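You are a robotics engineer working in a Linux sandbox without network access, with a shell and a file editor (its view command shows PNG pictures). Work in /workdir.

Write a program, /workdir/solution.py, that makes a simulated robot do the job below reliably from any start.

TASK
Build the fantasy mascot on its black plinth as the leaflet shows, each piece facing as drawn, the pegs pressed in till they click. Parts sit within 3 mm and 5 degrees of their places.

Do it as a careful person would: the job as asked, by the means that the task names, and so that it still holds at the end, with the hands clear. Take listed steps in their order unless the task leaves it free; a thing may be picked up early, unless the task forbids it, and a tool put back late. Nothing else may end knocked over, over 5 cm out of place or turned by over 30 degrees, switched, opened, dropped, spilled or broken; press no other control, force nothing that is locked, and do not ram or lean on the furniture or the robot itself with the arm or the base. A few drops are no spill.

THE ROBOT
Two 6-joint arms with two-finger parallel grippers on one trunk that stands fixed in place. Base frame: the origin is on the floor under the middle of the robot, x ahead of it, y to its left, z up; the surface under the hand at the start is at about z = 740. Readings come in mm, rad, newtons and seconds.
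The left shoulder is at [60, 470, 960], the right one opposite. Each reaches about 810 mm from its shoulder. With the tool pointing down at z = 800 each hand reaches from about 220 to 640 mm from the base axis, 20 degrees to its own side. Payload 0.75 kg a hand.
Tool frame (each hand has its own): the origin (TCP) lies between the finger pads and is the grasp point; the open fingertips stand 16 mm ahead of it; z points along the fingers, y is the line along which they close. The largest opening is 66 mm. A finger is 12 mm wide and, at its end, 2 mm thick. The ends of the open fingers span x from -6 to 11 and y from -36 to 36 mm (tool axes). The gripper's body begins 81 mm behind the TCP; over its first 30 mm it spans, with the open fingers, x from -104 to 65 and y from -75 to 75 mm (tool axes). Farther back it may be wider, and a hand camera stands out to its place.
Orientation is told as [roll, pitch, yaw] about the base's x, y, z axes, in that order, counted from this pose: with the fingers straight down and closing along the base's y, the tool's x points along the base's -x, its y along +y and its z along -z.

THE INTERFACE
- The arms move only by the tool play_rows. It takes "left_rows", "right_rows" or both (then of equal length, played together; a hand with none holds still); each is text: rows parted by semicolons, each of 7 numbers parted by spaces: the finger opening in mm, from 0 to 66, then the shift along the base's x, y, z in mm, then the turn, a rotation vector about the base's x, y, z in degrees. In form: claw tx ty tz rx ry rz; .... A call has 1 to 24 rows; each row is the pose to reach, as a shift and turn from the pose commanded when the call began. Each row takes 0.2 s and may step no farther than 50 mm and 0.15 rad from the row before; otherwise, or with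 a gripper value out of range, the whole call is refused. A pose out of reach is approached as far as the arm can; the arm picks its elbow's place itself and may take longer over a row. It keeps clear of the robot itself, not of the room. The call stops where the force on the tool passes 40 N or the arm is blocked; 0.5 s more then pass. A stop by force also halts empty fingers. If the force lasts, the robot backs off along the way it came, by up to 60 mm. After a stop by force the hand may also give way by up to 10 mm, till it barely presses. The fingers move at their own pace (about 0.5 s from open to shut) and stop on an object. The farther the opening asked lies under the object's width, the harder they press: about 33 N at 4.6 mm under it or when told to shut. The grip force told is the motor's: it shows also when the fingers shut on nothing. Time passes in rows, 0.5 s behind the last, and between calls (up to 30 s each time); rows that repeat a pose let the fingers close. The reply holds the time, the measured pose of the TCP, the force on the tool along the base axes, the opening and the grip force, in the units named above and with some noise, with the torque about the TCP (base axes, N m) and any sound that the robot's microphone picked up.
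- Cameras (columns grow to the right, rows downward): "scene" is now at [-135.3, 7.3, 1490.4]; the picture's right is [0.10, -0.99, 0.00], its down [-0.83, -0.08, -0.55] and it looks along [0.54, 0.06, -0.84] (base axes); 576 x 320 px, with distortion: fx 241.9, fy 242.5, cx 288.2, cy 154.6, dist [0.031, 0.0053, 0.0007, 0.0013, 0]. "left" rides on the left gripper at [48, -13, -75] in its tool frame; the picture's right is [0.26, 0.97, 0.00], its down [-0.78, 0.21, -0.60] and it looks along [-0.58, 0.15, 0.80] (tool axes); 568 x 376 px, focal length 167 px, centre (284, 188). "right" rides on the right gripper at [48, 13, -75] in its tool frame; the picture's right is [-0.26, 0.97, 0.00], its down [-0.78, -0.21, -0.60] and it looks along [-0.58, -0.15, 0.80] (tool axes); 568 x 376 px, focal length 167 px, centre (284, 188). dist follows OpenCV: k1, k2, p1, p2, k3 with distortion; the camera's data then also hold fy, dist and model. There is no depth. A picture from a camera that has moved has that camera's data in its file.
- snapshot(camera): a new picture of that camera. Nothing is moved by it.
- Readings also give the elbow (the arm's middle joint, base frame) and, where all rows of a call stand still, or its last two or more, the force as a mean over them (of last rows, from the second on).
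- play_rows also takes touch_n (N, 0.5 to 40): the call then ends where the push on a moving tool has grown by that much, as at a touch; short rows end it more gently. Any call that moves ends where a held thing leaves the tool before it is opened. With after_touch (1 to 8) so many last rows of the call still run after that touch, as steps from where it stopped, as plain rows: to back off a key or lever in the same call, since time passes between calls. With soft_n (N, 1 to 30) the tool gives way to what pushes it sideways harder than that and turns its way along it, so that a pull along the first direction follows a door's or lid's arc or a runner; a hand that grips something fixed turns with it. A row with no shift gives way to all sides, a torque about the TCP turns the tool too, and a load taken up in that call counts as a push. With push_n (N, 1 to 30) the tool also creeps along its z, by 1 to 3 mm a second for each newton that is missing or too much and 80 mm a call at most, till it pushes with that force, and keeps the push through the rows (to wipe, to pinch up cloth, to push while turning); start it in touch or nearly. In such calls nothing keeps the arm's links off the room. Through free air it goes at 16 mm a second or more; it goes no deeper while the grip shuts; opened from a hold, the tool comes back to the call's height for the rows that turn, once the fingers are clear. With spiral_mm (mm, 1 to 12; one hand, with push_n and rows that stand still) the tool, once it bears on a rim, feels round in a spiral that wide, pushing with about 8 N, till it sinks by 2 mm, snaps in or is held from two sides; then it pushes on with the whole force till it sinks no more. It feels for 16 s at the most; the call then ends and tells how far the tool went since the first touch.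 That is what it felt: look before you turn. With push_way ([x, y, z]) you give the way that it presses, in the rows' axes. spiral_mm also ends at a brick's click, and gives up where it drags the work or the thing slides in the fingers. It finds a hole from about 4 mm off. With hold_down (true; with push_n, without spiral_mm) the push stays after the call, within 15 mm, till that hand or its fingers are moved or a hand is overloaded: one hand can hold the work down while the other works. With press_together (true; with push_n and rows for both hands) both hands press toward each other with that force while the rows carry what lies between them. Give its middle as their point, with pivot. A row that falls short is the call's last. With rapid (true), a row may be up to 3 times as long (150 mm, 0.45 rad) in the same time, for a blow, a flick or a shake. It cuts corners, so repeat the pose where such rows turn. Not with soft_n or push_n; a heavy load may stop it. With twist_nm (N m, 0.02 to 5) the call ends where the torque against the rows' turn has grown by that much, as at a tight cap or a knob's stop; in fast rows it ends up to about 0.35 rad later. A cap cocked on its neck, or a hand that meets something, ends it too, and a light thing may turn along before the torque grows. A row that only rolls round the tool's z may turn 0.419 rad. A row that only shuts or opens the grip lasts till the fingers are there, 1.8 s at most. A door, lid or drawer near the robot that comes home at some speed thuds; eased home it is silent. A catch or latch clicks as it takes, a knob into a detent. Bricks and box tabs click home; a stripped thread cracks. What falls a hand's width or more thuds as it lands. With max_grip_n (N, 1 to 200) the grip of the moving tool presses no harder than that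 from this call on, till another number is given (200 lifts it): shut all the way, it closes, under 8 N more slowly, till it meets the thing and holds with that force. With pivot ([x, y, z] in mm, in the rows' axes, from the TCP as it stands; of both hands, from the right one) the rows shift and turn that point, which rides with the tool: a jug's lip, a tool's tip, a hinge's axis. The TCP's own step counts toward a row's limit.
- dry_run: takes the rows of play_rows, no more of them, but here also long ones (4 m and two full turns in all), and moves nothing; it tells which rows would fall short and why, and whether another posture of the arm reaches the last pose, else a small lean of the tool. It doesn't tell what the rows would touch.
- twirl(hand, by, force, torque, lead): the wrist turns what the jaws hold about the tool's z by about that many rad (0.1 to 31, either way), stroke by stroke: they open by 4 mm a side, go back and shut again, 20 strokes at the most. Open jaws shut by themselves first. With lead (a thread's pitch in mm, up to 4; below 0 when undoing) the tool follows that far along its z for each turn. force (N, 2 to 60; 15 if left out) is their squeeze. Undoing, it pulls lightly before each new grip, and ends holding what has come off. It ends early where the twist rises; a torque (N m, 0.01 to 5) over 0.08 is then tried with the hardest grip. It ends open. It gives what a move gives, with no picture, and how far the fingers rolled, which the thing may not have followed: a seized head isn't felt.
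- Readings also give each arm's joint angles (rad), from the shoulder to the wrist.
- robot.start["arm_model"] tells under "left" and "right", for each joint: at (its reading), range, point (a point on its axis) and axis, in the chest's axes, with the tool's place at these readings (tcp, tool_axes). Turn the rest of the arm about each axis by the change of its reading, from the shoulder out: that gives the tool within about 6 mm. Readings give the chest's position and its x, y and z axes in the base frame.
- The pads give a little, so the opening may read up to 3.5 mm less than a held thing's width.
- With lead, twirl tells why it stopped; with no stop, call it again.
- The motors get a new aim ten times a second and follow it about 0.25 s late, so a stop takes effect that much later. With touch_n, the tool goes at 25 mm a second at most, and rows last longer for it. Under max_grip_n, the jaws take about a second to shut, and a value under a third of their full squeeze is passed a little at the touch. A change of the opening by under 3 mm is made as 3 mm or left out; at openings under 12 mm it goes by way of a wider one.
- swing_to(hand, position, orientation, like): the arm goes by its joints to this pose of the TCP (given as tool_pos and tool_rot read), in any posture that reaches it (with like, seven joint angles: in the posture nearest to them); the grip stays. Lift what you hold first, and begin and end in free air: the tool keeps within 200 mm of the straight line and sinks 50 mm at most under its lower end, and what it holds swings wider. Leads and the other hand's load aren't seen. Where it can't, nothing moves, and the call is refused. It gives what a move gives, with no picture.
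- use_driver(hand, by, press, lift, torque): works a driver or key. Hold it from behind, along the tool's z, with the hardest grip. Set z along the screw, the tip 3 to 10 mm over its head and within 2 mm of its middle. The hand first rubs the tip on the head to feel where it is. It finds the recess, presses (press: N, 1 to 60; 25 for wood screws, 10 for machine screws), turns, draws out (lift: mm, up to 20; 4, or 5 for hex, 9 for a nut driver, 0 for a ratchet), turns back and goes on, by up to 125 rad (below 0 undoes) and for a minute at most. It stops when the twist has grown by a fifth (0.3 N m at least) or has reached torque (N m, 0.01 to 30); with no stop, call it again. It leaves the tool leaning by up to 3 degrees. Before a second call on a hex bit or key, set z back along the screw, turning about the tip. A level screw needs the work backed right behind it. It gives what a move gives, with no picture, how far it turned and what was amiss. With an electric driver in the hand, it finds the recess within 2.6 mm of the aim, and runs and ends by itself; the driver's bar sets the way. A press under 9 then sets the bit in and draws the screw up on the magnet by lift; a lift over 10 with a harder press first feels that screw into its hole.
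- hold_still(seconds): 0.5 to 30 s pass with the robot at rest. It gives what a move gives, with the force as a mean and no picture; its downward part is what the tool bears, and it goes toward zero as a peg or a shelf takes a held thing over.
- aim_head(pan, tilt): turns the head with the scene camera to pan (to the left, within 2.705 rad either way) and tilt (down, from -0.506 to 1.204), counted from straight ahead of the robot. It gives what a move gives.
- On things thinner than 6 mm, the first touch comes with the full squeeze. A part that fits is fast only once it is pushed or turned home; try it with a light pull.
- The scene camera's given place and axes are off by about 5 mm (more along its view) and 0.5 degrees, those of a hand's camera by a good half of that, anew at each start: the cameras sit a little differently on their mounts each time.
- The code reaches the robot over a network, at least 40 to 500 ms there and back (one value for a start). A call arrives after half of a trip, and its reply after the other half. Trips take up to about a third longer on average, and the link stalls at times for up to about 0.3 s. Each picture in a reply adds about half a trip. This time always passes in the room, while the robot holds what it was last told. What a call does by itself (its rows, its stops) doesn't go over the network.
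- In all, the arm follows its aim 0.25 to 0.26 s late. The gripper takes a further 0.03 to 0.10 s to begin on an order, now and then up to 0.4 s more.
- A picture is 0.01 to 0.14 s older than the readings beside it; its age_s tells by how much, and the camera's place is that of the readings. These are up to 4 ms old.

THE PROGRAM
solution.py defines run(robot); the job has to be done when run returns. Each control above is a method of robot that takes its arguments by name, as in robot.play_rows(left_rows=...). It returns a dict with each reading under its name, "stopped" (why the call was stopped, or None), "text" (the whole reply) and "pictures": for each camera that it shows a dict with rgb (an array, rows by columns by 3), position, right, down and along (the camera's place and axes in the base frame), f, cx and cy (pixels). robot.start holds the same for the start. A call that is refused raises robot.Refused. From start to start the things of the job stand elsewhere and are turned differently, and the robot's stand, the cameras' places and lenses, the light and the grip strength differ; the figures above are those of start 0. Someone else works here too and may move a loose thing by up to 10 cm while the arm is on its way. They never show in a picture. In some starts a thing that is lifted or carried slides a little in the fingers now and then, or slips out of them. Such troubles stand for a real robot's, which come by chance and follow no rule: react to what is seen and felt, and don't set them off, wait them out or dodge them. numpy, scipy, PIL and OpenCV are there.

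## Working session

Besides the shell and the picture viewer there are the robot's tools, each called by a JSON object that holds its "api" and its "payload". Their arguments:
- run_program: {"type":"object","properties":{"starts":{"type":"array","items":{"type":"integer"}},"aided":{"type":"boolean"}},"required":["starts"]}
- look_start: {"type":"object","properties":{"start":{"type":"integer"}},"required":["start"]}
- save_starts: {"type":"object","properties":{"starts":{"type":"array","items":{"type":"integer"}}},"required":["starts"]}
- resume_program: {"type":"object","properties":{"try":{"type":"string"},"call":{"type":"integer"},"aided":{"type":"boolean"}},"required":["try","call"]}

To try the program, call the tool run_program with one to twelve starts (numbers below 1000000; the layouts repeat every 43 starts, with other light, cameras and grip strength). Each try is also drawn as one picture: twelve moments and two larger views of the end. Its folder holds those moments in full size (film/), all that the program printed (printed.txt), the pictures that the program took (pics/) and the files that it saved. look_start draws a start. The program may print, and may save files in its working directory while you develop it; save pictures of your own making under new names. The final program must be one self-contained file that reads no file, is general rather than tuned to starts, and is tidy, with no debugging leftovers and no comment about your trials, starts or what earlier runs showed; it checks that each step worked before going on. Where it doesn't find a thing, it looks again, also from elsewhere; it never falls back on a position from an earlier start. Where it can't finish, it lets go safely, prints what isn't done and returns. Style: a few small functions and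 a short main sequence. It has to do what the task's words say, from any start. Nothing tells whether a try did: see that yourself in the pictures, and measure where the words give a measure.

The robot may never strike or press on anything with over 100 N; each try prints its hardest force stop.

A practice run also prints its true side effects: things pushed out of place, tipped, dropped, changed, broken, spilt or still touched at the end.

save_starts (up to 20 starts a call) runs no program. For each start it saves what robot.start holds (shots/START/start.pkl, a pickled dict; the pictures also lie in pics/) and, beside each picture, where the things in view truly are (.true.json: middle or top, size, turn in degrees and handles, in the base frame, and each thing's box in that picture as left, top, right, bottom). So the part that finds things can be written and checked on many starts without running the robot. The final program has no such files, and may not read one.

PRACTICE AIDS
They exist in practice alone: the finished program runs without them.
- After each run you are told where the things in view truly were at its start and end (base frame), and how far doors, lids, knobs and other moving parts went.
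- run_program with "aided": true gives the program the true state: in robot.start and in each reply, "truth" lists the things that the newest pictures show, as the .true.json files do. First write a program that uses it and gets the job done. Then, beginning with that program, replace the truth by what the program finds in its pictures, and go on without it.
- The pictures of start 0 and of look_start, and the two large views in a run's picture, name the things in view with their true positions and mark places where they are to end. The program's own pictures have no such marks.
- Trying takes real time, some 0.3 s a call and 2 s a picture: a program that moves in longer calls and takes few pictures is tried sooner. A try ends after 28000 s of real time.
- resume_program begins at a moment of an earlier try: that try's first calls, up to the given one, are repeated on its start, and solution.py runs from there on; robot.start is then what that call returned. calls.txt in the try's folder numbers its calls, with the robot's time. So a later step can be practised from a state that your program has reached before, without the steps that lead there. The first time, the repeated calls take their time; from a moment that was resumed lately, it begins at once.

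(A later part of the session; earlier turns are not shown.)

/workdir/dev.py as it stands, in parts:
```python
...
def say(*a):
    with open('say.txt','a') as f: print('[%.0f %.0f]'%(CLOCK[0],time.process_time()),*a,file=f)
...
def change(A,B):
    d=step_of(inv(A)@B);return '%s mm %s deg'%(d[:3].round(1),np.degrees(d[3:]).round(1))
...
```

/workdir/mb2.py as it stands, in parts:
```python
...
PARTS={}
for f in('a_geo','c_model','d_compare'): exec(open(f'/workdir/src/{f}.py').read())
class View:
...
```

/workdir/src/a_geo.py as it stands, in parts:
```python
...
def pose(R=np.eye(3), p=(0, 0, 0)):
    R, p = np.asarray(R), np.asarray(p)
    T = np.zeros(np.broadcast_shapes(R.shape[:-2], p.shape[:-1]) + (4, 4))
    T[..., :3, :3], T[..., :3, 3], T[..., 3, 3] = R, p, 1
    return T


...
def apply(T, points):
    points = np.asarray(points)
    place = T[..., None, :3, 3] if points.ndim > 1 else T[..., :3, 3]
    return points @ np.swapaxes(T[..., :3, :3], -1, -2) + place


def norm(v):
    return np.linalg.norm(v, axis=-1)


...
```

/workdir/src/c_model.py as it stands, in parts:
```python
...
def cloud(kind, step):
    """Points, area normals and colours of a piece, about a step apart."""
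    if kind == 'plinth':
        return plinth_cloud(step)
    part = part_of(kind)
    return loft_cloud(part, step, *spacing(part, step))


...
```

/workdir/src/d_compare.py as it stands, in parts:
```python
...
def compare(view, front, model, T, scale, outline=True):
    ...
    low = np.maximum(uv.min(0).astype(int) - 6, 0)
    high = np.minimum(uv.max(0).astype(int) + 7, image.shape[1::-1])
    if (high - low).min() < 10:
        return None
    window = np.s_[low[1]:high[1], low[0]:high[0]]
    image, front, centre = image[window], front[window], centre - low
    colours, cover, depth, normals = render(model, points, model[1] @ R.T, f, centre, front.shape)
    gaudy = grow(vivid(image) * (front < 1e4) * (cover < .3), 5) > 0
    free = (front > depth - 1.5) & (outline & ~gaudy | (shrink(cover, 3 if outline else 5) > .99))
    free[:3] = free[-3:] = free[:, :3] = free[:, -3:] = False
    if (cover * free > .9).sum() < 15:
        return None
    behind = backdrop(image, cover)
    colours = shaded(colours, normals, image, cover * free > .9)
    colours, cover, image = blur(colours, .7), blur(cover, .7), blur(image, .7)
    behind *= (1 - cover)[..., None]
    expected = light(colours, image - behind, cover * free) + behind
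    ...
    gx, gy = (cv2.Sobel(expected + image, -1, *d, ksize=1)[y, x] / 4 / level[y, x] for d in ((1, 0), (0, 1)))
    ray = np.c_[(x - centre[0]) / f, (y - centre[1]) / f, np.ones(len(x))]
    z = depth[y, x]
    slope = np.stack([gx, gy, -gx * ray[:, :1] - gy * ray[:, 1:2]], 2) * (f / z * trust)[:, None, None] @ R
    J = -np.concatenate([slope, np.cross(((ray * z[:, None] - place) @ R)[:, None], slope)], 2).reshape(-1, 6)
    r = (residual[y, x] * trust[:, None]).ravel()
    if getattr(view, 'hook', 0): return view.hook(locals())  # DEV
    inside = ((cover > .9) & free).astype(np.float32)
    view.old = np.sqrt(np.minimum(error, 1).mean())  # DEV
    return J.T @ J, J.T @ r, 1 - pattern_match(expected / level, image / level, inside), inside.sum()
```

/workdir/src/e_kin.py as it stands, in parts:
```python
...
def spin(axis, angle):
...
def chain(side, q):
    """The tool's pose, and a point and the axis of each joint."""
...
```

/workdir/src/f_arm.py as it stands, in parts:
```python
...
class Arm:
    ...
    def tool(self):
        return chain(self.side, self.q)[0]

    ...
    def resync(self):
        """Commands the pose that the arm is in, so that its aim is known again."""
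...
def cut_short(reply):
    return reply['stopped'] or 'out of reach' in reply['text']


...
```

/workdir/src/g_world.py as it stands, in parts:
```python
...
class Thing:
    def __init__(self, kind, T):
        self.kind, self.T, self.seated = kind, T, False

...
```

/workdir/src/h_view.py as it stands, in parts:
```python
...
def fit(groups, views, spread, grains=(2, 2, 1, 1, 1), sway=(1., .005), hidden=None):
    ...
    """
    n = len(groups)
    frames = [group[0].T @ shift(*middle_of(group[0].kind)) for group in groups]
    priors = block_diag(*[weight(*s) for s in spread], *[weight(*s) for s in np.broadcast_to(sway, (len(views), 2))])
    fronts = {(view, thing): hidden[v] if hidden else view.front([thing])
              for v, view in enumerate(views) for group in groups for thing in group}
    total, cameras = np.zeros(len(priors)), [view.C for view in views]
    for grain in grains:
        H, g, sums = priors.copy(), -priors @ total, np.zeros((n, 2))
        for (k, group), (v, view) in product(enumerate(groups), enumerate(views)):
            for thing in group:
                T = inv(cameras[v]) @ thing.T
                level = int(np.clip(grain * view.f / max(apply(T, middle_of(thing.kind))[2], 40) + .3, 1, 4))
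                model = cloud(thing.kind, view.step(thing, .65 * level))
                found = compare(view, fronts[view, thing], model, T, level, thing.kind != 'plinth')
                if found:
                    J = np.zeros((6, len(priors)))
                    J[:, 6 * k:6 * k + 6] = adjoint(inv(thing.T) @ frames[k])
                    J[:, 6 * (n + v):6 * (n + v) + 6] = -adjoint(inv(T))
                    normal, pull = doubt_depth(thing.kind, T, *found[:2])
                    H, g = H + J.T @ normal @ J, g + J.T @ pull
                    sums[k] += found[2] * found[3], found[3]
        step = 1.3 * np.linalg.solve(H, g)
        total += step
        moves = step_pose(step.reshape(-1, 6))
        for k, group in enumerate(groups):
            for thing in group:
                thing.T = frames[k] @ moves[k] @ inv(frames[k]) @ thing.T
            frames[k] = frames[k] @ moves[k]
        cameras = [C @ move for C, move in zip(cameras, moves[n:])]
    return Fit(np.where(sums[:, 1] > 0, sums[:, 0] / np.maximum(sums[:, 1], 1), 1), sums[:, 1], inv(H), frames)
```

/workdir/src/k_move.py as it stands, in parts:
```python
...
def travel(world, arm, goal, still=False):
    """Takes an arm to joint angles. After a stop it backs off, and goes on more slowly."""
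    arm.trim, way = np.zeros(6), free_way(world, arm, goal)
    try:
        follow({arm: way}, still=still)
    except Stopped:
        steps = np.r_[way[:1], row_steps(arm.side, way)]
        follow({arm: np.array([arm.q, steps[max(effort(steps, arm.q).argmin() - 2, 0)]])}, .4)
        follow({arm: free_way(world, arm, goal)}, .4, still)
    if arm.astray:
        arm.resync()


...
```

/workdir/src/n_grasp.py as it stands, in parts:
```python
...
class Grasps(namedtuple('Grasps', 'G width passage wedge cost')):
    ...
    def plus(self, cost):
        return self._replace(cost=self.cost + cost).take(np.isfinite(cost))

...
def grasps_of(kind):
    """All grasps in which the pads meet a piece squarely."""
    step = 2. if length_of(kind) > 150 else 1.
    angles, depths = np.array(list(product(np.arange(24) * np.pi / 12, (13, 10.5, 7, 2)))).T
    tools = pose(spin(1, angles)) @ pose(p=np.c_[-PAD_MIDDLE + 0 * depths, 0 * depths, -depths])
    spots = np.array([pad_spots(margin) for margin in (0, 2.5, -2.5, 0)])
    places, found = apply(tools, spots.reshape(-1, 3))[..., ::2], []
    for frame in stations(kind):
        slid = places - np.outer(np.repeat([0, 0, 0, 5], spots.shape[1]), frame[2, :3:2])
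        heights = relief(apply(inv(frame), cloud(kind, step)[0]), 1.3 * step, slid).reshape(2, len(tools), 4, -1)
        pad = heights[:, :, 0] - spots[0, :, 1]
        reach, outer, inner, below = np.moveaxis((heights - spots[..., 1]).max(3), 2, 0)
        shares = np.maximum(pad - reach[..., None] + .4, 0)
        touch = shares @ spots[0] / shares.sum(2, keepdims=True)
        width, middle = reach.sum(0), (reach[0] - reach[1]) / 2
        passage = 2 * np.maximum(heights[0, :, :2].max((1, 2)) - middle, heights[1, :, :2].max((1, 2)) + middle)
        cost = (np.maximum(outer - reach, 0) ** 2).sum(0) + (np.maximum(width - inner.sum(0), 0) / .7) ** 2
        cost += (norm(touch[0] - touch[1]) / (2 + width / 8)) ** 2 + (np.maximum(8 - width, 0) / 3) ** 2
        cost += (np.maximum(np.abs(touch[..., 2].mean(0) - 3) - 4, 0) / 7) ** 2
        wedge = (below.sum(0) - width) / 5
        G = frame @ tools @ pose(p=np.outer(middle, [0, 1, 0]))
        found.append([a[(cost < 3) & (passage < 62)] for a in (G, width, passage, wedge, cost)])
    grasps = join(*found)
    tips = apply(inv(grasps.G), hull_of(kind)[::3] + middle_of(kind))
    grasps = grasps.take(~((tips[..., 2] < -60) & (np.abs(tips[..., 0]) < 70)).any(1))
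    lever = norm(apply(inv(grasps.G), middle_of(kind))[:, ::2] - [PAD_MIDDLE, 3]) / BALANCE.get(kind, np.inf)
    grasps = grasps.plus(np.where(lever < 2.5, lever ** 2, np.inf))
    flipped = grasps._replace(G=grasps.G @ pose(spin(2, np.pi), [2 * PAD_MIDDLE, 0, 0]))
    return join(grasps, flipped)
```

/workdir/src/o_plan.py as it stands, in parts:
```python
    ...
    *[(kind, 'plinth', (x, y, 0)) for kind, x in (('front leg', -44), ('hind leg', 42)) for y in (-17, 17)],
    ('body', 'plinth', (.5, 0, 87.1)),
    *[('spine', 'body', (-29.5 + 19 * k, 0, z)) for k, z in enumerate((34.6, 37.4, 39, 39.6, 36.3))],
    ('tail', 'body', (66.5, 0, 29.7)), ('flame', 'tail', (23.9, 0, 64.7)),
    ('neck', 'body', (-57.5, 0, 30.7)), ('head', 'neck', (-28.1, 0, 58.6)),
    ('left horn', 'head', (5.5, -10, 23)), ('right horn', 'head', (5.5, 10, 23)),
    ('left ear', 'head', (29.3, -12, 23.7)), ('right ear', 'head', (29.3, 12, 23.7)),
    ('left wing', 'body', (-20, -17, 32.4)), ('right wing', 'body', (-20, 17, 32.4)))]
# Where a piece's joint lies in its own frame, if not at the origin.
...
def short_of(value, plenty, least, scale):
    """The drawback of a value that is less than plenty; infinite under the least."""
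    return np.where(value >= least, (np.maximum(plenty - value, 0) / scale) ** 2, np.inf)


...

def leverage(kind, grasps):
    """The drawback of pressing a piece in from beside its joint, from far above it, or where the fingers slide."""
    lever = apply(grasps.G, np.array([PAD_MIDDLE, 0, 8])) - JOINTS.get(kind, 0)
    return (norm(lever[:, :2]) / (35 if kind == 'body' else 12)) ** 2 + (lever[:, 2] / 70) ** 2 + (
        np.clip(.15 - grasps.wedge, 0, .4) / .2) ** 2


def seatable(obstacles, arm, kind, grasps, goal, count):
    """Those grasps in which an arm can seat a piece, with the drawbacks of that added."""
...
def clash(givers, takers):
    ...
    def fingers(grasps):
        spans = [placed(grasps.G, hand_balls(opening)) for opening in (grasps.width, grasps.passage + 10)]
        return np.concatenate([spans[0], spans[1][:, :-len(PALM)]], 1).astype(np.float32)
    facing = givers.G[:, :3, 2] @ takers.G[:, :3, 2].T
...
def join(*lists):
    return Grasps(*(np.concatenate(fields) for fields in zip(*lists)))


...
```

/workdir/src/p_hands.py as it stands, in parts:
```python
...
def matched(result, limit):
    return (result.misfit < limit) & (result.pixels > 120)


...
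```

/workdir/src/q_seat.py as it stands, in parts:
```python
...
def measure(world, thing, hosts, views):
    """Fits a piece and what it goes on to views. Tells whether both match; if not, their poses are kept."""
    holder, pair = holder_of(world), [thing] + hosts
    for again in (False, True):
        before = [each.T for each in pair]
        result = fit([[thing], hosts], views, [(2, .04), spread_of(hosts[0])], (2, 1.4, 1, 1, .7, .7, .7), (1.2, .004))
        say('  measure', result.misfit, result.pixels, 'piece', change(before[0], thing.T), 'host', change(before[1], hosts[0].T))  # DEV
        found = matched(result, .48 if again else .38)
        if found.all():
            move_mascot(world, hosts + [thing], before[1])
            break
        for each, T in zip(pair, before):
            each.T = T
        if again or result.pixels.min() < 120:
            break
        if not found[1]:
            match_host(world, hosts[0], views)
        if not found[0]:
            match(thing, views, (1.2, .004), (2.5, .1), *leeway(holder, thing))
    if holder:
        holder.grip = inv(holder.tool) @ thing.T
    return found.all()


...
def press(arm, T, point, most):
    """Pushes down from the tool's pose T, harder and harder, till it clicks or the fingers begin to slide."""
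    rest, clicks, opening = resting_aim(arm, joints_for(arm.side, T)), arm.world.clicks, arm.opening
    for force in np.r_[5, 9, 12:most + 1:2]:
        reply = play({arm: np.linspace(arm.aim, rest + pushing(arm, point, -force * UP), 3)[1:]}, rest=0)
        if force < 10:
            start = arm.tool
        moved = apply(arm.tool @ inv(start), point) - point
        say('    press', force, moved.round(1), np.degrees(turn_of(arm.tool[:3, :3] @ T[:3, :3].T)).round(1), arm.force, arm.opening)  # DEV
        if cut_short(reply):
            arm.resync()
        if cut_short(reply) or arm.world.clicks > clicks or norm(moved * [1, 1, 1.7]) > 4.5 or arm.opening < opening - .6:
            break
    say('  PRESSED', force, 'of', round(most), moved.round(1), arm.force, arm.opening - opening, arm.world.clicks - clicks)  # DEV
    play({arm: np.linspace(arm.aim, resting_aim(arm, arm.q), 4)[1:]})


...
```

```bash
cd /workdir; cat src/b_parts.py; sed -n 1,138p src/c_model.py | grep -n "^def \|^class \|^[A-Z_]* = " ; grep -n "^def \|^class \|^[A-Z_, ]* = " src/a_geo.py src/e_kin.py src/i_find.py src/l_survey.py src/m_search.py
```

```text
# ---------------------------------------------------------------- the kit

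COLOUR = dict(purple=(90, 56, 148), pink=(210, 74, 137), yellow=(222, 181, 36), orange=(206, 103, 36),
    teal=(40, 136, 150), green=(70, 147, 73), red=(170, 40, 27), blue=(55, 85, 180), white=(220, 222, 222),
    black=(38, 30, 36), wood=(186, 158, 114), violet=(125, 80, 190), slate=(50, 48, 55), hole=(10, 9, 8))

# In a piece's frame the mascot faces -x and z is up. rings: middle (x, y, z) and half axes of the
# sections along the piece. pegs: x, y, z of root, z of tip, width. holes: x, y, side, width.
PARTS = {
    'front leg': dict(
        colours=('purple', 'pink', 'yellow'), bands=5, repeats=5, square=0.08,
        pegs=[(0, 0, 0, -12, 8), (0, 0, 58.6, 70, 8)],
        rings=[
            [-5.1, -5.1, -4.1, -1.5, 0, 0.4, 0.7, 0.9, 1, 0.8, 0.5, 0.1, 0, 0, 0, 0],
            [0] * 16,
            [0, 4.5, 8.1, 10.5, 13.9, 17.9, 22, 26.4, 30.3, 34.4, 38.4, 42.3, 46.3, 50.7, 54.7, 58.6],
            [15, 14.6, 12.6, 9.2, 7.6, 7.7, 7.7, 7.9, 8.1, 8.6, 9.4, 10.4, 11.1, 11.5, 11.8, 12],
            [9, 8.8, 8.7, 7.8, 7.4, 7.5, 7.4, 7.4, 7.4, 7.6, 7.8, 8.2, 8.4, 8.7, 8.7, 9]]),
    'hind leg': dict(
        colours=('orange', 'teal', 'purple'), bands=5, repeats=7, square=0.08,
        pegs=[(0, 0, 0, -12, 8), (0, 0, 58.3, 70, 8)],
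        rings=[
            [-6, -5.5, -3.7, 0, 4, 5.5, 6, 5.7, 4.3, 2.1, -0.1, -1.7, -2, -1.7, -1.1, 0],
            [0] * 16,
            [0, 5, 8.6, 10.5, 13, 16.7, 21, 25.9, 29.5, 33.2, 36.7, 40.8, 45.2, 50.1, 54.4, 58.3],
            [18, 17.1, 14.8, 11.7, 8.7, 8.3, 9.2, 10.9, 13, 15.6, 18.1, 19.8, 20.2, 20.1, 19.8, 19.1],
            [9.4, 9.4, 9.3, 8.7, 8.2, 8.1, 8.3, 8.6, 9, 9.4, 9.7, 10, 10, 10.1, 10, 10.2]]),
    'body': dict(
        colours=('teal', 'yellow', 'pink'), bands=11, repeats=14, square=0.10, floor=-28.6,
        caps=[(0, 'yellow'), (1, 'yellow'), (10, 'pink')],
        holes=[(-58, 0, 1, 8.6), (66, 0, 1, 8.6), (-20.4, 17, 1, 7.6), (-20.4, -17, 1, 7.6),
            (-30.5, 0, 1, 6.6), (-11.5, 0, 1, 6.6), (7.5, 0, 1, 6.6), (26.5, 0, 1, 6.6), (45.5, 0, 1, 6.6),
            (-44.5, 17, -1, 8.6), (-44.5, -17, -1, 8.6), (41.5, 17, -1, 8.6), (41.5, -17, -1, 8.6)],
        rings=[
            [-84.2, -80.4, -75, -67.9, -59.6, -51.2, -42.8, -34, -25.8, -17, -8.5, 0, 8.8, 17.4, 25.9, 34.3,
                42.7, 51.5, 59.5, 67.6, 74.9, 80.9, 85.7],
            [0] * 23,
            [4.8, 3.7, 2.3, 0.4, -1.2, -2.2, -2.5, -2.1, -1.5, -0.8, -0.4, 0, 0.3, 0.5, 0.3, -0.4, -1.1, -1.4,
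                -1.4, -1.3, -1, -0.3, 0.8],
            [8.4, 15.3, 20.4, 23.7, 25.7, 27.2, 27.9, 28.4, 28.8, 29, 28.8, 28.9, 28.9, 29, 28.8, 28.7, 28.3,
                27.6, 26, 23.5, 19.7, 13.9, 6.5],
            [6.2, 15.9, 23, 27.4, 30.2, 32.1, 33.1, 34.1, 34.9, 35.6, 36.3, 37, 37.6, 38, 38, 37.3, 36, 34.4,
                32.2, 28.9, 24.2, 17.7, 9.7]]),
    'spine': dict(
        colours=('yellow', 'blue', 'red'), bands=3, repeats=4, square=0.08,
        pegs=[(0, 0, 0, -14, 6)],
        rings=[
            [0, -0.9, -0.5, 0.4, 1.6, 2.7, 4.3, 6.2, 8.2],
            [0] * 9,
            [0, 3.6, 7.5, 11.7, 15.7, 19.6, 23.4, 27.1, 29.9],
            [6.6, 7.7, 7.7, 7.2, 6.5, 5.3, 3.9, 2.3, 1.2],
            [4.5, 4.4, 4.5, 4.3, 4.3, 3.7, 2.9, 2, 0.8]]),
    'tail': dict(
        colours=('pink', 'teal', 'yellow'), bands=6, repeats=5, square=0.08,
        pegs=[(0, 0, 0, -16, 8), (23.9, 0, 64.7, 76, 6)],
        rings=[
            [0, 1.8, 4.4, 7.7, 11.1, 14.3, 17.2, 20, 22.4, 23.7, 23.9, 23.9, 23.9],
            [0] * 13,
            [0, 5.7, 10.9, 16.1, 20.8, 25.7, 30.9, 36.3, 41.6, 47.2, 53.2, 59.3, 64.7],
            [5.3, 7.6, 8.3, 8.7, 8.9, 9.1, 9.1, 8.8, 8.4, 8.2, 8.1, 8.1, 8],
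            [5.1, 7.2, 8.1, 8.4, 8.8, 8.9, 8.9, 8.6, 8.2, 7.9, 8, 7.9, 8.2]]),
    'flame': dict(
        colours=('orange', 'yellow', 'red'), bands=4, repeats=5, square=0.08,
        rings=[
            [0, 0.1, 0.1, 1.2, 3.2, 5.7, 8.9, 12.5, 16.3],
            [0] * 9,
            [0, 6.5, 13.1, 19.7, 25.9, 31.8, 37.4, 43, 48],
            [9.1, 12.5, 13.9, 13, 10.9, 8.1, 5.1, 2.9, 1],
            [8, 7.7, 7.9, 7.6, 6.8, 5.8, 4.1, 2.5, 0.4]]),
    'neck': dict(
        colours=('yellow', 'purple', 'red'), bands=4, repeats=9, square=0.08,
        pegs=[(0, 0, 0, -16, 8), (-11.7, 0, 39.8, 52, 8)],
        rings=[
            [0, 0.4, 0.5, -0.2, -1.6, -3.1, -4.5, -5.7, -7.5, -9.1, -10.4, -11.3, -11.7],
            [0] * 13,
            [0, 1.9, 4.5, 7.3, 10.8, 14.4, 17.5, 20.2, 24.1, 27.6, 32, 36, 39.8],
            [6.7, 9.2, 12.2, 15, 17.2, 17.8, 15.7, 13.5, 12, 11.3, 11.1, 11, 11.2],
            [6.6, 10.1, 13.7, 16.9, 19.9, 20.8, 17.7, 14.5, 12.5, 11.2, 11, 11, 11]]),
    'head': dict(
        colours=('green', 'pink', 'yellow'), bands=7, repeats=11, square=0.10, floor=-18.8,
        holes=[(5.5, 10, 1, 6.6), (5.5, -10, 1, 6.6), (29.3, 12, 1, 6.6), (29.3, -12, 1, 6.6), (16.4, 0, -1, 8.6)],
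        spots=[(-6.4, 5.5, 6.3, 7.8, 'white'), (-5.8, 6.2, 4.1, 4.6, 'orange'), (-5.8, 6.2, 2, 2.2, 'black'),
            (-27, -9.5, 18, 1.6, 'red')],
        rings=[
            [-41.4, -36.9, -30.3, -23.7, -16.8, -10, -3.5, 3.4, 10.1, 17.6, 24.7, 31.6, 37.8, 42.1, 45.4],
            [0] * 15,
            [-7.6, -7.4, -7.2, -6.4, -4.8, -2.7, -1.4, -0.8, 0.2, 0.6, 0.5, 0.6, 0.4, 0, -0.1],
            [5, 11.1, 13.6, 15.1, 16.8, 19.9, 21.7, 22.9, 24.4, 25, 24.4, 23.5, 20.4, 13.8, 7.3],
            [5.3, 10.2, 12.9, 14.6, 15.9, 17.8, 20.2, 22.4, 23.6, 24, 23.7, 22.7, 19.9, 14.9, 8.8]]),
    'left horn': dict(
        colours=('red', 'white', 'yellow'), bands=6, repeats=3, square=0.00,
        pegs=[(0, 0, 0, -14, 6)],
        rings=[
            [0, -0.2, -0.1, -0.1, -0.3, -1.1, -2.6, -4.4, -6.6, -9.5, -12.8, -16.6, -20.4],
            [0, 0.1, -0.3, -1.3, -2.3, -3.8, -5.5, -7.2, -8.7, -10.1, -11.2, -11.8, -12.2],
            [0, 4.7, 9.6, 14.6, 19.1, 23.8, 28, 32.4, 36.3, 39.9, 43.4, 46.5, 48.9],
            [4.5, 5.9, 5.9, 5.6, 5.4, 5, 4.6, 4.1, 3.7, 3.1, 2.5, 1.7, 0.7],
            [4.2, 5.9, 5.8, 5.6, 5.3, 4.9, 4.6, 4.1, 3.6, 3, 2.4, 1.5, 0.9]]),
    'left ear': dict(
        colours=('blue', 'yellow', 'pink'), bands=4, repeats=4, square=0.08,
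        pegs=[(0, 0, 0, -14, 6)],
        rings=[
            [0, -0.9, 0, 1.7, 3.1, 4.8, 6.6, 8.1, 9.3],
            [0, -1.3, -3.4, -6.1, -8.7, -11.6, -14.4, -17.6, -20.6],
            [0, 5.4, 10.7, 15.8, 20.8, 25.7, 30.5, 35.1, 38.9],
            [2.1, 4.3, 4.3, 3.9, 3.7, 3.3, 2.6, 1.8, 1.1],
            [3.8, 6.4, 8.6, 10.8, 10.8, 9.3, 7.1, 4.5, 1]]),
    'left wing': dict(
        colours=('pink', 'yellow', 'purple'), bands=7, repeats=10, square=0.08,
        pegs=[(0, 0, 0, -16, 7)],
        rings=[
            [0, 0, 0.5, 2.1, 4.1, 6.7, 9.7, 13.2, 17.3, 22.1, 27.3, 32.8, 38.9, 45.8, 52],
            [0, -1.9, -3.9, -6.5, -9.3, -12.4, -15.4, -18.4, -21.2, -23.9, -26.4, -28.8, -31.1, -33, -35.1],
            [0, 8.3, 15.8, 23.1, 30.6, 38.6, 46.2, 53.6, 60.7, 67.6, 73.9, 79.8, 85.1, 89.9, 94.2],
            [4.9, 10.8, 16.1, 21.5, 25, 27.4, 29, 29.8, 28.8, 26, 22.1, 18.1, 13.3, 7.4, 2],
            [4.3, 4.5, 4.5, 4.5, 4.4, 4.4, 4.2, 4, 3.8, 3.5, 3.3, 3, 2.5, 1.9, 1.4]]),
}
4:def paint(part, v, u):
21:def skin(part, v, u):
33:def facets(grid):
39:def spacing(part, step):
48:def decorate(part, points, colours):
59:def peg_grid(x, y, z0, z1, width, step):
71:def loft_cloud(part, step, v, u):
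90:def join_faces(faces):
96:def plinth_cloud(step):
113:def part_of(kind):
122:def cloud(kind, step):
131:def length_of(kind):
136:def middle_of(kind):
src/a_geo.py:24:UP = np.array([0., 0., 1.])
src/a_geo.py:25:DOWN = np.diag([-1., 1., -1.])
src/a_geo.py:28:def turn(vector):
src/a_geo.py:32:def turn_of(R):
src/a_geo.py:36:def pose(R=np.eye(3), p=(0, 0, 0)):
src/a_geo.py:38:    T = np.zeros(np.broadcast_shapes(R.shape[:-2], p.shape[:-1]) + (4, 4))
src/a_geo.py:43:def shift(x=0., y=0., z=0.):
src/a_geo.py:47:def inv(T):
src/a_geo.py:51:def apply(T, points):
src/a_geo.py:57:def norm(v):
src/a_geo.py:61:def unit(v):
src/a_geo.py:65:def step_pose(d):
src/a_geo.py:69:def step_of(T):
src/a_geo.py:73:def adjoint(T):
src/a_geo.py:74:    R = T[:3, :3]
src/a_geo.py:78:def weight(mm, rad):
src/a_geo.py:82:def box(xs, ys, zs):
src/a_geo.py:86:def planes_of(corners):
src/e_kin.py:3:SIDES = {'left': 1, 'right': -1}
src/e_kin.py:4:UPPER, FOREARM, HAND = np.array([59.55, 0, 300]), 300., 199.7
src/e_kin.py:5:LOWEST = np.array([-2.9, -1.6, .42, -2.85, .28, -2.9])
src/e_kin.py:6:HIGHEST = np.array([2.9, 1.18, 2.75, 2.85, 1.95, 2.9])
src/e_kin.py:9:def spin(axis, angle):
src/e_kin.py:12:    R = np.zeros(angle.shape + (3, 3))
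src/e_kin.py:19:def chain(side, q):
src/e_kin.py:26:    R = rolled @ spin(1, q[4]) @ spin(2, -side * q[5])
src/e_kin.py:34:def jacobian(side, q, point):
src/e_kin.py:40:def joints_for(side, T):
src/e_kin.py:48:    M = np.swapaxes(spin(2, waist) @ spin(1, lean + bend + kink), -1, -2) @ T[..., :3, :3]
src/e_kin.py:53:def slack(q):
src/e_kin.py:58:def lens(side):
src/i_find.py:3:RANDOM = np.random.default_rng(0)
src/i_find.py:4:REACH = np.array([[140., -635.], [800., 635.]])
src/i_find.py:5:LEAN = .513
src/i_find.py:6:RACKS = np.array([[140, 211], [211, 140], [221, 221]])
src/i_find.py:8:LEAFLET = ('765655655556699999999', '788768787887799879989', '888888888866899989989', '864376668646885799789',
src/i_find.py:14:def upright(places, z):
src/i_find.py:20:def likeness(view, image, points, values, poses):
src/i_find.py:32:def find_flat(views, points, values, z, low, high, count):
src/i_find.py:48:def bounds(near, mm, rad):
src/i_find.py:54:def find_plinth(views, near=None):
src/i_find.py:60:def find_leaflet(views, near=None):
src/i_find.py:69:def leaflet_corners(T):
src/i_find.py:74:def table_grid(step, z):
src/i_find.py:79:def vivid(image):
src/i_find.py:85:def wooden(image):
src/i_find.py:90:def settle_rack(views, images, middle, sides, yaw):
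src/i_find.py:93:    R = spin(2, yaw + np.linspace(-.05, .05, 21)[:, None] + np.arange(4) * np.pi / 2)
src/i_find.py:109:def find_racks(views):
src/i_find.py:135:def sighting(view, thing, grains=(3, 3, 1, 1)):
src/i_find.py:145:def calibrate(world, sightings):
src/l_survey.py:4:def overview(world):
src/l_survey.py:19:def calibrate_arms(world):
src/l_survey.py:29:            T = chain(arm.side, q)[0]
src/l_survey.py:49:def sweep(world):
src/l_survey.py:59:            R = spin(1, -tilt) @ DOWN @ spin(2, roll * arm.side)
src/m_search.py:3:PAINTS = ('purple', 'pink', 'yellow', 'orange', 'teal', 'green', 'red', 'blue')
src/m_search.py:4:STOCK = {'front leg': 2, 'hind leg': 2, 'spine': 5}
src/m_search.py:6:SORTS = (('teal', 30, ['body']), ('green', 18, ['head']), ('pink', 18, ['left wing', 'right wing']),
src/m_search.py:12:def lacking(world, kind):
src/m_search.py:16:def tint(colours):
src/m_search.py:22:class Mask:
src/m_search.py:64:def paint_shares(masks, points):
src/m_search.py:76:def find_clutter(world, masks):
src/m_search.py:91:def densest(points, shares, size):
src/m_search.py:103:def sketch(kind):
src/m_search.py:116:def hull_of(kind):
src/m_search.py:122:def rest_attitudes(kind):
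src/m_search.py:133:def trace(kind, masks, maps, R, p, level):
src/m_search.py:139:        C = mask.view.C.astype(np.float32)
src/m_search.py:141:        X = rays @ C[:3, :3]
src/m_search.py:155:    H = np.swapaxes(rows, 1, 2) @ rows
src/m_search.py:160:def guesses(kind, masks, maps, place, level):
src/m_search.py:162:    R = rest_attitudes(kind) if level else np.r_[rest_attitudes(kind), Rotation.random(70, RANDOM).as_matrix()]
src/m_search.py:176:def best_views(masks, place, count):
src/m_search.py:188:def stands_out(thing, masks):
src/m_search.py:196:def twin(thing):
src/m_search.py:204:def identify(kinds, masks, place):
src/m_search.py:220:def look_closely(world, masks, place, size, count=3):
src/m_search.py:232:def take_stock(world, views):
```

```bash
cd /workdir; cp -r src bak/src_ctx10a; cat > ed.py <<'EOF'
def sub(f,old,new,n=1):
    p='/workdir/src/'+f+'.py';s=open(p).read()
    assert s.count(old)>=1,('missing',f,old[:60])
    assert n==0 or s.count(old)==n,('count',f,s.count(old),old[:60])
    open(p,'w').write(s.replace(old,new))
def redef(f,name,new):
    import re
    p='/workdir/src/'+f+'.py';s=open(p).read()
    m=re.search(r'^def %s\(.*?(?=\n\n\n|\n*\Z)'%name,s,re.S|re.M);assert m,(f,name)
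    open(p,'w').write(s[:m.start()]+new.strip('\n')+s[m.end():])
EOF
cat > t.py <<'EOF'
from ed import *
# resync both arms
sub('f_arm',"""        if cut_short(reply):
            break
    return reply""","""        if cut_short(reply):
            say('CUT', [line for line in reply['text'].split('\\n') if 'row' in line])  # DEV
            for arm in world.arms:
                arm.resync()
            break
    return reply""")
sub('k_move',"""    if cut_short(reply):
        say('CUT', [line for line in reply['text'].split('\\n') if 'row' in line])  # DEV
        for arm in ways:
            arm.resync()
""","")
sub('k_move',"""    if arm.astray:
        arm.resync()""","""    if arm.astray or norm(arm.tool[:3, 3] - chain(arm.side, goal)[0][:3, 3]) > 9:
        say('ASTRAY', arm.name, arm.astray, change(chain(arm.side, goal)[0], arm.tool))  # DEV
        arm.resync()""")
# compare / fit
sub('d_compare',"free = (front > depth - 1.5) & (outline","free = (front > depth - 1.5) & (depth > 48) & (outline")
sub('d_compare',"    view.old = np.sqrt(np.minimum(error, 1).mean())  # DEV\n","")
sub('h_view',"np.zeros((n, 2))","np.zeros((3, n))")
sub('h_view',"sums[k] += found[2] * found[3], found[3]","sums[:, k] += found[2] * found[3] ** .5, found[3] ** .5, found[3]")
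sub('h_view',"Fit(np.where(sums[:, 1] > 0, sums[:, 0] / np.maximum(sums[:, 1], 1), 1), sums[:, 1], inv(H), frames)","Fit(np.where(sums[2] > 0, sums[0] / np.maximum(sums[1], 1), 1), sums[2], inv(H), frames)")
sub('p_hands',"(result.pixels > 120)","(result.pixels > 60)")
sub('q_seat',"result.pixels.min() < 120","result.pixels.min() < 60")
# seats
sub('o_plan',"(.5, 0, 87.1)","(.5, 0, 86.8)")
sub('o_plan',"""('tail', 'body', (66.5, 0, 29.7)), ('flame', 'tail', (23.9, 0, 64.7)),
    ('neck', 'body', (-57.5, 0, 30.7)), ('head', 'neck', (-28.1, 0, 58.6)),
    ('left horn', 'head', (5.5, -10, 23)), ('right horn', 'head', (5.5, 10, 23)),
    ('left ear', 'head', (29.3, -12, 23.7)), ('right ear', 'head', (29.3, 12, 23.7)),
    ('left wing', 'body', (-20, -17, 32.4)), ('right wing', 'body', (-20, 17, 32.4)))]""","""('tail', 'body', (65.8, 0, 29.7)), ('flame', 'tail', (23.9, 0, 64.9)),
    ('neck', 'body', (-58.1, 0, 30.8)), ('head', 'neck', (-28.1, 0, 58.8)),
    ('left horn', 'head', (5.6, -10, 22.7)), ('right horn', 'head', (5.6, 10, 22.7)),
    ('left ear', 'head', (31.2, -12, 23.8)), ('right ear', 'head', (31.2, 12, 23.8)),
    ('left wing', 'body', (-20.3, -17, 33)), ('right wing', 'body', (-20.3, 17, 33)))]""")
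sub('b_parts',"(29.3, 12, 1, 6.6), (29.3, -12, 1, 6.6)","(31.2, 12, 1, 6.6), (31.2, -12, 1, 6.6)")
# grasp: keep the piece off the camera
sub('n_grasp',"""    flipped = grasps._replace(G=grasps.G @ pose(spin(2, np.pi), [2 * PAD_MIDDLE, 0, 0]))
    return join(grasps, flipped)""","""    grasps = join(grasps, grasps._replace(G=grasps.G @ pose(spin(2, np.pi), [2 * PAD_MIDDLE, 0, 0])))
    from_camera = cKDTree(cloud(kind, 3.)[0]).query(apply(grasps.G, np.array([48, 0, -75])))[0]
    return grasps.plus(short_of(from_camera, 55, 28, 20))""")
redef('o_plan','leverage','''
def leverage(kind, grasps):
    """The drawback of pressing a piece in from beside its joint, from far above it, or where the fingers slide."""
    lever = apply(grasps.G, np.array([PAD_MIDDLE, 0, 8])) - JOINTS.get(kind, 0)
    aside, above = norm(lever[:, :2]), lever[:, 2] + 8
    return (aside / 22) ** 2 + (np.maximum(aside - .3 * above, 0) / 10) ** 2 + (above / 80) ** 2 + (
        np.clip(.15 - grasps.wedge, 0, .4) / .2) ** 2
''')
sub('o_plan',"""        return np.concatenate([spans[0], spans[1][:, :-len(PALM)]], 1).astype(np.float32)""","""        balls = np.concatenate([spans[0], spans[1][:, :-len(PALM)]], 1).astype(np.float32)
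        balls[..., 3] += np.minimum(.35 * balls[..., 3], 5)
        return balls""")
sub('g_world',"self.kind, self.T, self.seated = kind, T, False","self.kind, self.T, self.seated = kind, T, False")
EOF
python t.py; cat tseat.py; cat tp.py; cat lg; cat src/m_search.py | sed -n 160,253p; cat src/l_survey.py
```

```text
from dev import *
import tru
def world_for(s):
    w=undump('runs/039_start32/ck_survey_172.pkl' if os.path.exists('runs/039_start32/ck_survey_172.pkl') else glob.glob('runs/039_start32/ck_survey*')[0])[0]
    p=[t for t in tru.things(s) if 'plinth' in t['name']][0]
    w.things=w.things[:1];w.plinth.T=pose(spin(2,np.radians(p['yaw'])),[*p['centre'][:2],762]);w.racks=[r+[0,0,-100] for r in w.racks]
    w.leaflet=shift(x=400)@w.leaflet;w.clutter=np.zeros((0,3));return w,p
if __name__=='__main__':
  for s in map(int,sys.argv[1:]):
    w,p=world_for(s);out=[];t0=time.time()
    for _,step in groupby(SEATS,lambda seat:seat.kind.split()[-1]):
        seats=list(step)
        while seats:
            seat=hardest(w,seats);seats.remove(seat);o=Obstacles(w)
            c=[seatable(o,a,seat.kind,grasps_of(seat.kind),goal_of(w,seat),250).cost.min(initial=99) for a in w.arms]
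            out.append('%s %.0f'%(''.join(x[0] for x in seat.kind.split()) if ' ' in seat.kind else seat.kind[:2],min(c)) if min(c)>2.5 else '.')
            t=Thing(seat.kind,goal_of(w,seat));t.seated=True;w.things.append(t)
    print(s,p['centre'][:2],p['yaw'],' '.join(out),flush=True)
# plan statistics on saved worlds
from dev import *
for run in sys.argv[1:]:
    w=undump(f'runs/{run}/survey.pkl')[0];print(run,len(w.things),describe(w.plinth));t0=time.time();out=[]
    for seat in SEATS:
        c=[t for t in w.things if t.kind==seat.kind and not t.seated]
        if not c: out.append(seat.kind+' MISSING');t=Thing(seat.kind,np.eye(4));w.things.append(t)
        else:
            t=c[0];P=plan_picks(w,t,goal_of(w,seat))
            out.append('%s %s'%(seat.kind,'%s%d %.1f'%(P[0][1].name[0],P[0][3],P[0][0]) if P else 'NONE'))
        t.T=goal_of(w,seat);t.seated=True
    print('   ',', '.join(out),'%.0f s'%(time.time()-t0))
#!/bin/bash
# lg RUN t0 t1 [pattern] [max] [width]
P=${4:-"FOUND|PLAN|PRESSED|SEAT|CUT|TROUBLE|ANEW|POKE|DRAW"}
awk -v a=$2 -v b=$3 '{t=substr($1,2)+0} /^\[/ && t>=a && t<=b' runs/$1/say.txt | grep -E "$P" | sed -E 's/  +/ /g; s/ to plinth.*//; s/\[ /[/g' | cut -c1-${6:-150} | head -${5:-50}
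def guesses(kind, masks, maps, place, level):
    """Poses of a piece near a place that match the patches; with level, only poses of rest."""
    R = rest_attitudes(kind) if level else np.r_[rest_attitudes(kind), Rotation.random(70, RANDOM).as_matrix()]
    p = place + RANDOM.normal(size=(len(R), 3)) * length_of(kind) * .04
    for breadth in (100, 100, 50, 30, 20, 12, 4) if level else (170, 170, 100, 70, 50, 40, 30, 25, 20, 8):
        lowest = p[:, 2] + (R[:, 2] @ hull_of(kind).T).min(1)
        p[:, 2] += np.clip(lowest, TABLE - 2, DECK + 2) - lowest
        costs, steps = trace(kind, masks, maps, R, p, level)
        order, best = np.argsort(costs), []
        while len(order) and len(best) < breadth:
            best.append(order[0])
            order = order[(R[order] * R[order[0]]).sum((1, 2)) < 1 + 2 * np.cos(.35)]
        R, p = turn(1.3 * steps[best, 3:]) @ R[best], p[best] + 1.3 * steps[best, :3]
    return pose(R, p - R @ middle_of(kind))[costs[best] < min(1.5 * costs.min() + 1.5, 8)]


def best_views(masks, place, count):
    """The masks that show a place best: unhidden, near and from different sides; and how near each one is worth."""
    around = place + box((-20, 0, 20), (-20, 0, 20), (4, 14))
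    rays = place - np.array([mask.view.C[:3, 3] for mask in masks])
    worth = np.array([mask.shows(around)[0].mean() ** 2 for mask in masks]) / norm(rays)
    chosen = {}
    while len(chosen) < count and worth.max() > 4e-4:
        chosen[masks[worth.argmax()]] = 1 / worth.max()
        worth = worth * np.minimum(norm(unit(rays) - unit(rays[worth.argmax()])) * 2.5, 1)
    return chosen


def stands_out(thing, masks):
    """Whether a piece rests on something and covers patches that nothing else accounts for."""
    points = apply(thing.T, sketch(thing.kind)[0] * .85 + middle_of(thing.kind))
    shares = [np.mean(np.logical_and(*mask.shows(points))) for mask in masks]
    thing.shares = np.round(shares, 2)  # DEV
    return TABLE - 6 < thing.points(4.)[:, 2].min() < DECK + 5 and max(shares) > .6


def twin(thing):
    """The mirrored kind of piece, lying as nearly as it can like this one."""
    side, name = thing.kind.split()
    flat = np.linalg.svd(sketch(thing.kind)[0], full_matrices=False)[2][2]
    mirror = pose(np.eye(3) - 2 * np.outer(flat, flat), 2 * flat * (flat @ middle_of(thing.kind)))
    return Thing(('left ' if side == 'right' else 'right ') + name, thing.T @ mirror @ np.diag([1, -1, 1, 1]))


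def identify(kinds, masks, place):
    """The piece of one of these kinds that best explains the patch at a place; None if none does."""
    views, fronts, maps = zip(*[(mask.view, mask.front, mask.maps()) for mask in masks])
    things = [Thing(kind, T) for kind in kinds for level in (True, False)
              for T in guesses(kind, masks, maps, place, level)]
    grain = 1 + length_of(kinds[0]) / 80
    for grains, kept in (([1.2] * 3, 3), ([1.2, 1, .8], 1), ([1.2, 1.2, 1, 1, .8, .8], 1)):
        misfits = np.array([fit([[thing]], views, [(10, .3)], grain * np.array(grains), (1.8, .006), fronts).misfit[0]
                            + (not stands_out(thing, masks)) for thing in things])
        say('   ', place.round(), [(things[i].kind, round(float(misfits[i]), 2)) for i in np.argsort(misfits)[:3]]) if kept == 1 else 0  # DEV
        things = [things[i] for i in np.argsort(misfits)[:kept] if misfits[i] < min(.85, misfits.min() + .25)]
        if len(things) == 1 and len(kinds) == 2 and len(grains) == 3:
            things.append(twin(things[0]))
    return things[0] if things and misfits.min() < .4 else None


def look_closely(world, masks, place, size, count=3):
    """Takes pictures of a place till there are enough near ones, and returns the best masks of it."""
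    near = 125 + 2.5 * size
    for _ in range(count):
        good = [mask for mask, worth in best_views(masks, place, count).items() if worth < 1.25 * near]
        if len(good) < count and world.robot:
            sights = [unit(place - mask.view.C[:3, 3]) for mask in good]
            view = look_at(world, world.arms, place, (near - 25, near), sights)
            masks += [Mask(view)] if view else []
    return list(best_views(masks, place, 4))


def take_stock(world, views):
    """Finds the pieces that the world lacks, the large ones first."""
    masks = [Mask(view) for view in views]
    world.clutter = find_clutter(world, masks)
    for paint, size, kinds in 2 * SORTS:
        tried = [np.zeros(3)]
        while any(lacking(world, kind) for kind in kinds) and len(tried) < 4 + STOCK.get(kinds[0], len(kinds)):
            solid, shares = paint_shares(masks, world.clutter)
            world.clutter, shares = world.clutter[solid > .5], shares[solid > .5, PAINTS.index(paint)]
            place, strength = densest(world.clutter, shares * (cdist(world.clutter, tried).min(1) > 1.5 * size), size)
            if strength < 2:
                break
            tried.append(place)
            chosen = look_closely(world, masks, place, size)
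            say(paint, round(strength, 1), np.round(list(best_views(masks, place, 4).values())))  # DEV
            thing = chosen and identify([kind for kind in kinds if lacking(world, kind)], chosen, place)
            if thing:
                world.things.append(thing)
                world.widen(thing.middle[None])
                world.clutter = world.clutter[cKDTree(thing.points()).query(world.clutter)[0] > 6]
                for mask in masks:
                    mask.account_for(thing)
# ---------------------------------------------------------------- getting to know the room


def overview(world):
    """Finds the plinth and the leaflet with the head's camera."""
    for arm in world.arms:
        arm.resync()
    follow({arm: np.array([arm.q, home(arm)]) for arm in world.arms})
    for pan, tilt in ((0, .75), (.15, .85), (-.15, .65)):
        world.call('aim_head', pan=pan, tilt=tilt)
        view = snapshot(world, 'scene')
        (plinth, plinth_score), (leaflet, leaflet_score) = find_plinth([view]), find_leaflet([view])
        if min(plinth_score, leaflet_score) > .7:
            world.things, world.leaflet = [Thing('plinth', plinth)], leaflet
            return
    raise Trouble('the plinth or the leaflet is not to be seen')


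def calibrate_arms(world):
    """Each hand looks at the plinth from postures that differ as much as they can."""
    sightings = []
    for arm in world.arms:
        visited = [arm.q]
        for _ in range(12):
            count = sum(s.view.arm is arm for s in sightings)
            if count == 7:
                break
            q, _ = viewpoints(Obstacles(world), arm, world.plinth.T[:3, 3], (230, 330) if count < 2 else (200, 300), .8)
            T = chain(arm.side, q)[0]
            q = q[(placed(T, hand_balls(66.))[..., 2].min(1) > 885) & (np.abs(q[:, [3, 5]]).max(1) < 2.2)]
            news = np.min([norm((q - old) * [3, 3, 3, 1, 1.5, .6]) for old in visited], 0)
            visited.append(q[np.argmax(news - .08 * effort(q, arm.q))])
            travel(world, arm, visited[-1])
            view = snapshot(world, arm.name)
            known = world.plinth.T
            world.plinth.T = find_plinth([view], known)[0]
            found = sighting(view, world.plinth, (7, 7, 7, 7, 3.5, 3.5, 1, 1))
            world.plinth.T = known
            if found:
                sightings.append(found)
                errors = calibrate(world, sightings)
        else:
            raise Trouble('the %s hand could not be calibrated' % arm.name)
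        travel(world, arm, home(arm))
    say('calibration', errors.round(1), [(arm.offset, arm.mount) for arm in world.arms], world.plinth.T)  # DEV
    return sightings


def sweep(world):
    """Pictures of the whole table: each hand scans its half, first across and then outward."""
    stations = [(430, y, .25, -np.pi / 2) for y in (560, 465, 380, 300, 220, 130)]
    stations += [(x, y, (x - 220) / 520, 0) for x, y in ((500, 170), (430, 150), (360, 150), (290, 150),
                                                        (290, 420), (370, 420), (450, 420), (520, 420))]
    views = []
    for x, y, tilt, roll in stations:
        ways = {}
        for arm in world.arms:
            obstacles = Obstacles(world, [arm.load])
            R = spin(1, -tilt) @ DOWN @ spin(2, roll * arm.side)
            q = joints_for(arm.side, pose(R, [[x - .3 * up, y * arm.side, 910 + up] for up in (0, 40, 80, 130)]))
            q = q[slack(q) > 0]
            q = q[obstacles.room(arm, q) > 20]
            way = route(obstacles, arm, q[0]) if len(q) else None
            if way is not None:
                ways[arm] = way
        if ways:
            with suppress(Stopped):
                follow(ways)
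            views += [snapshot(world, arm.name) for arm in ways]
    return views
```

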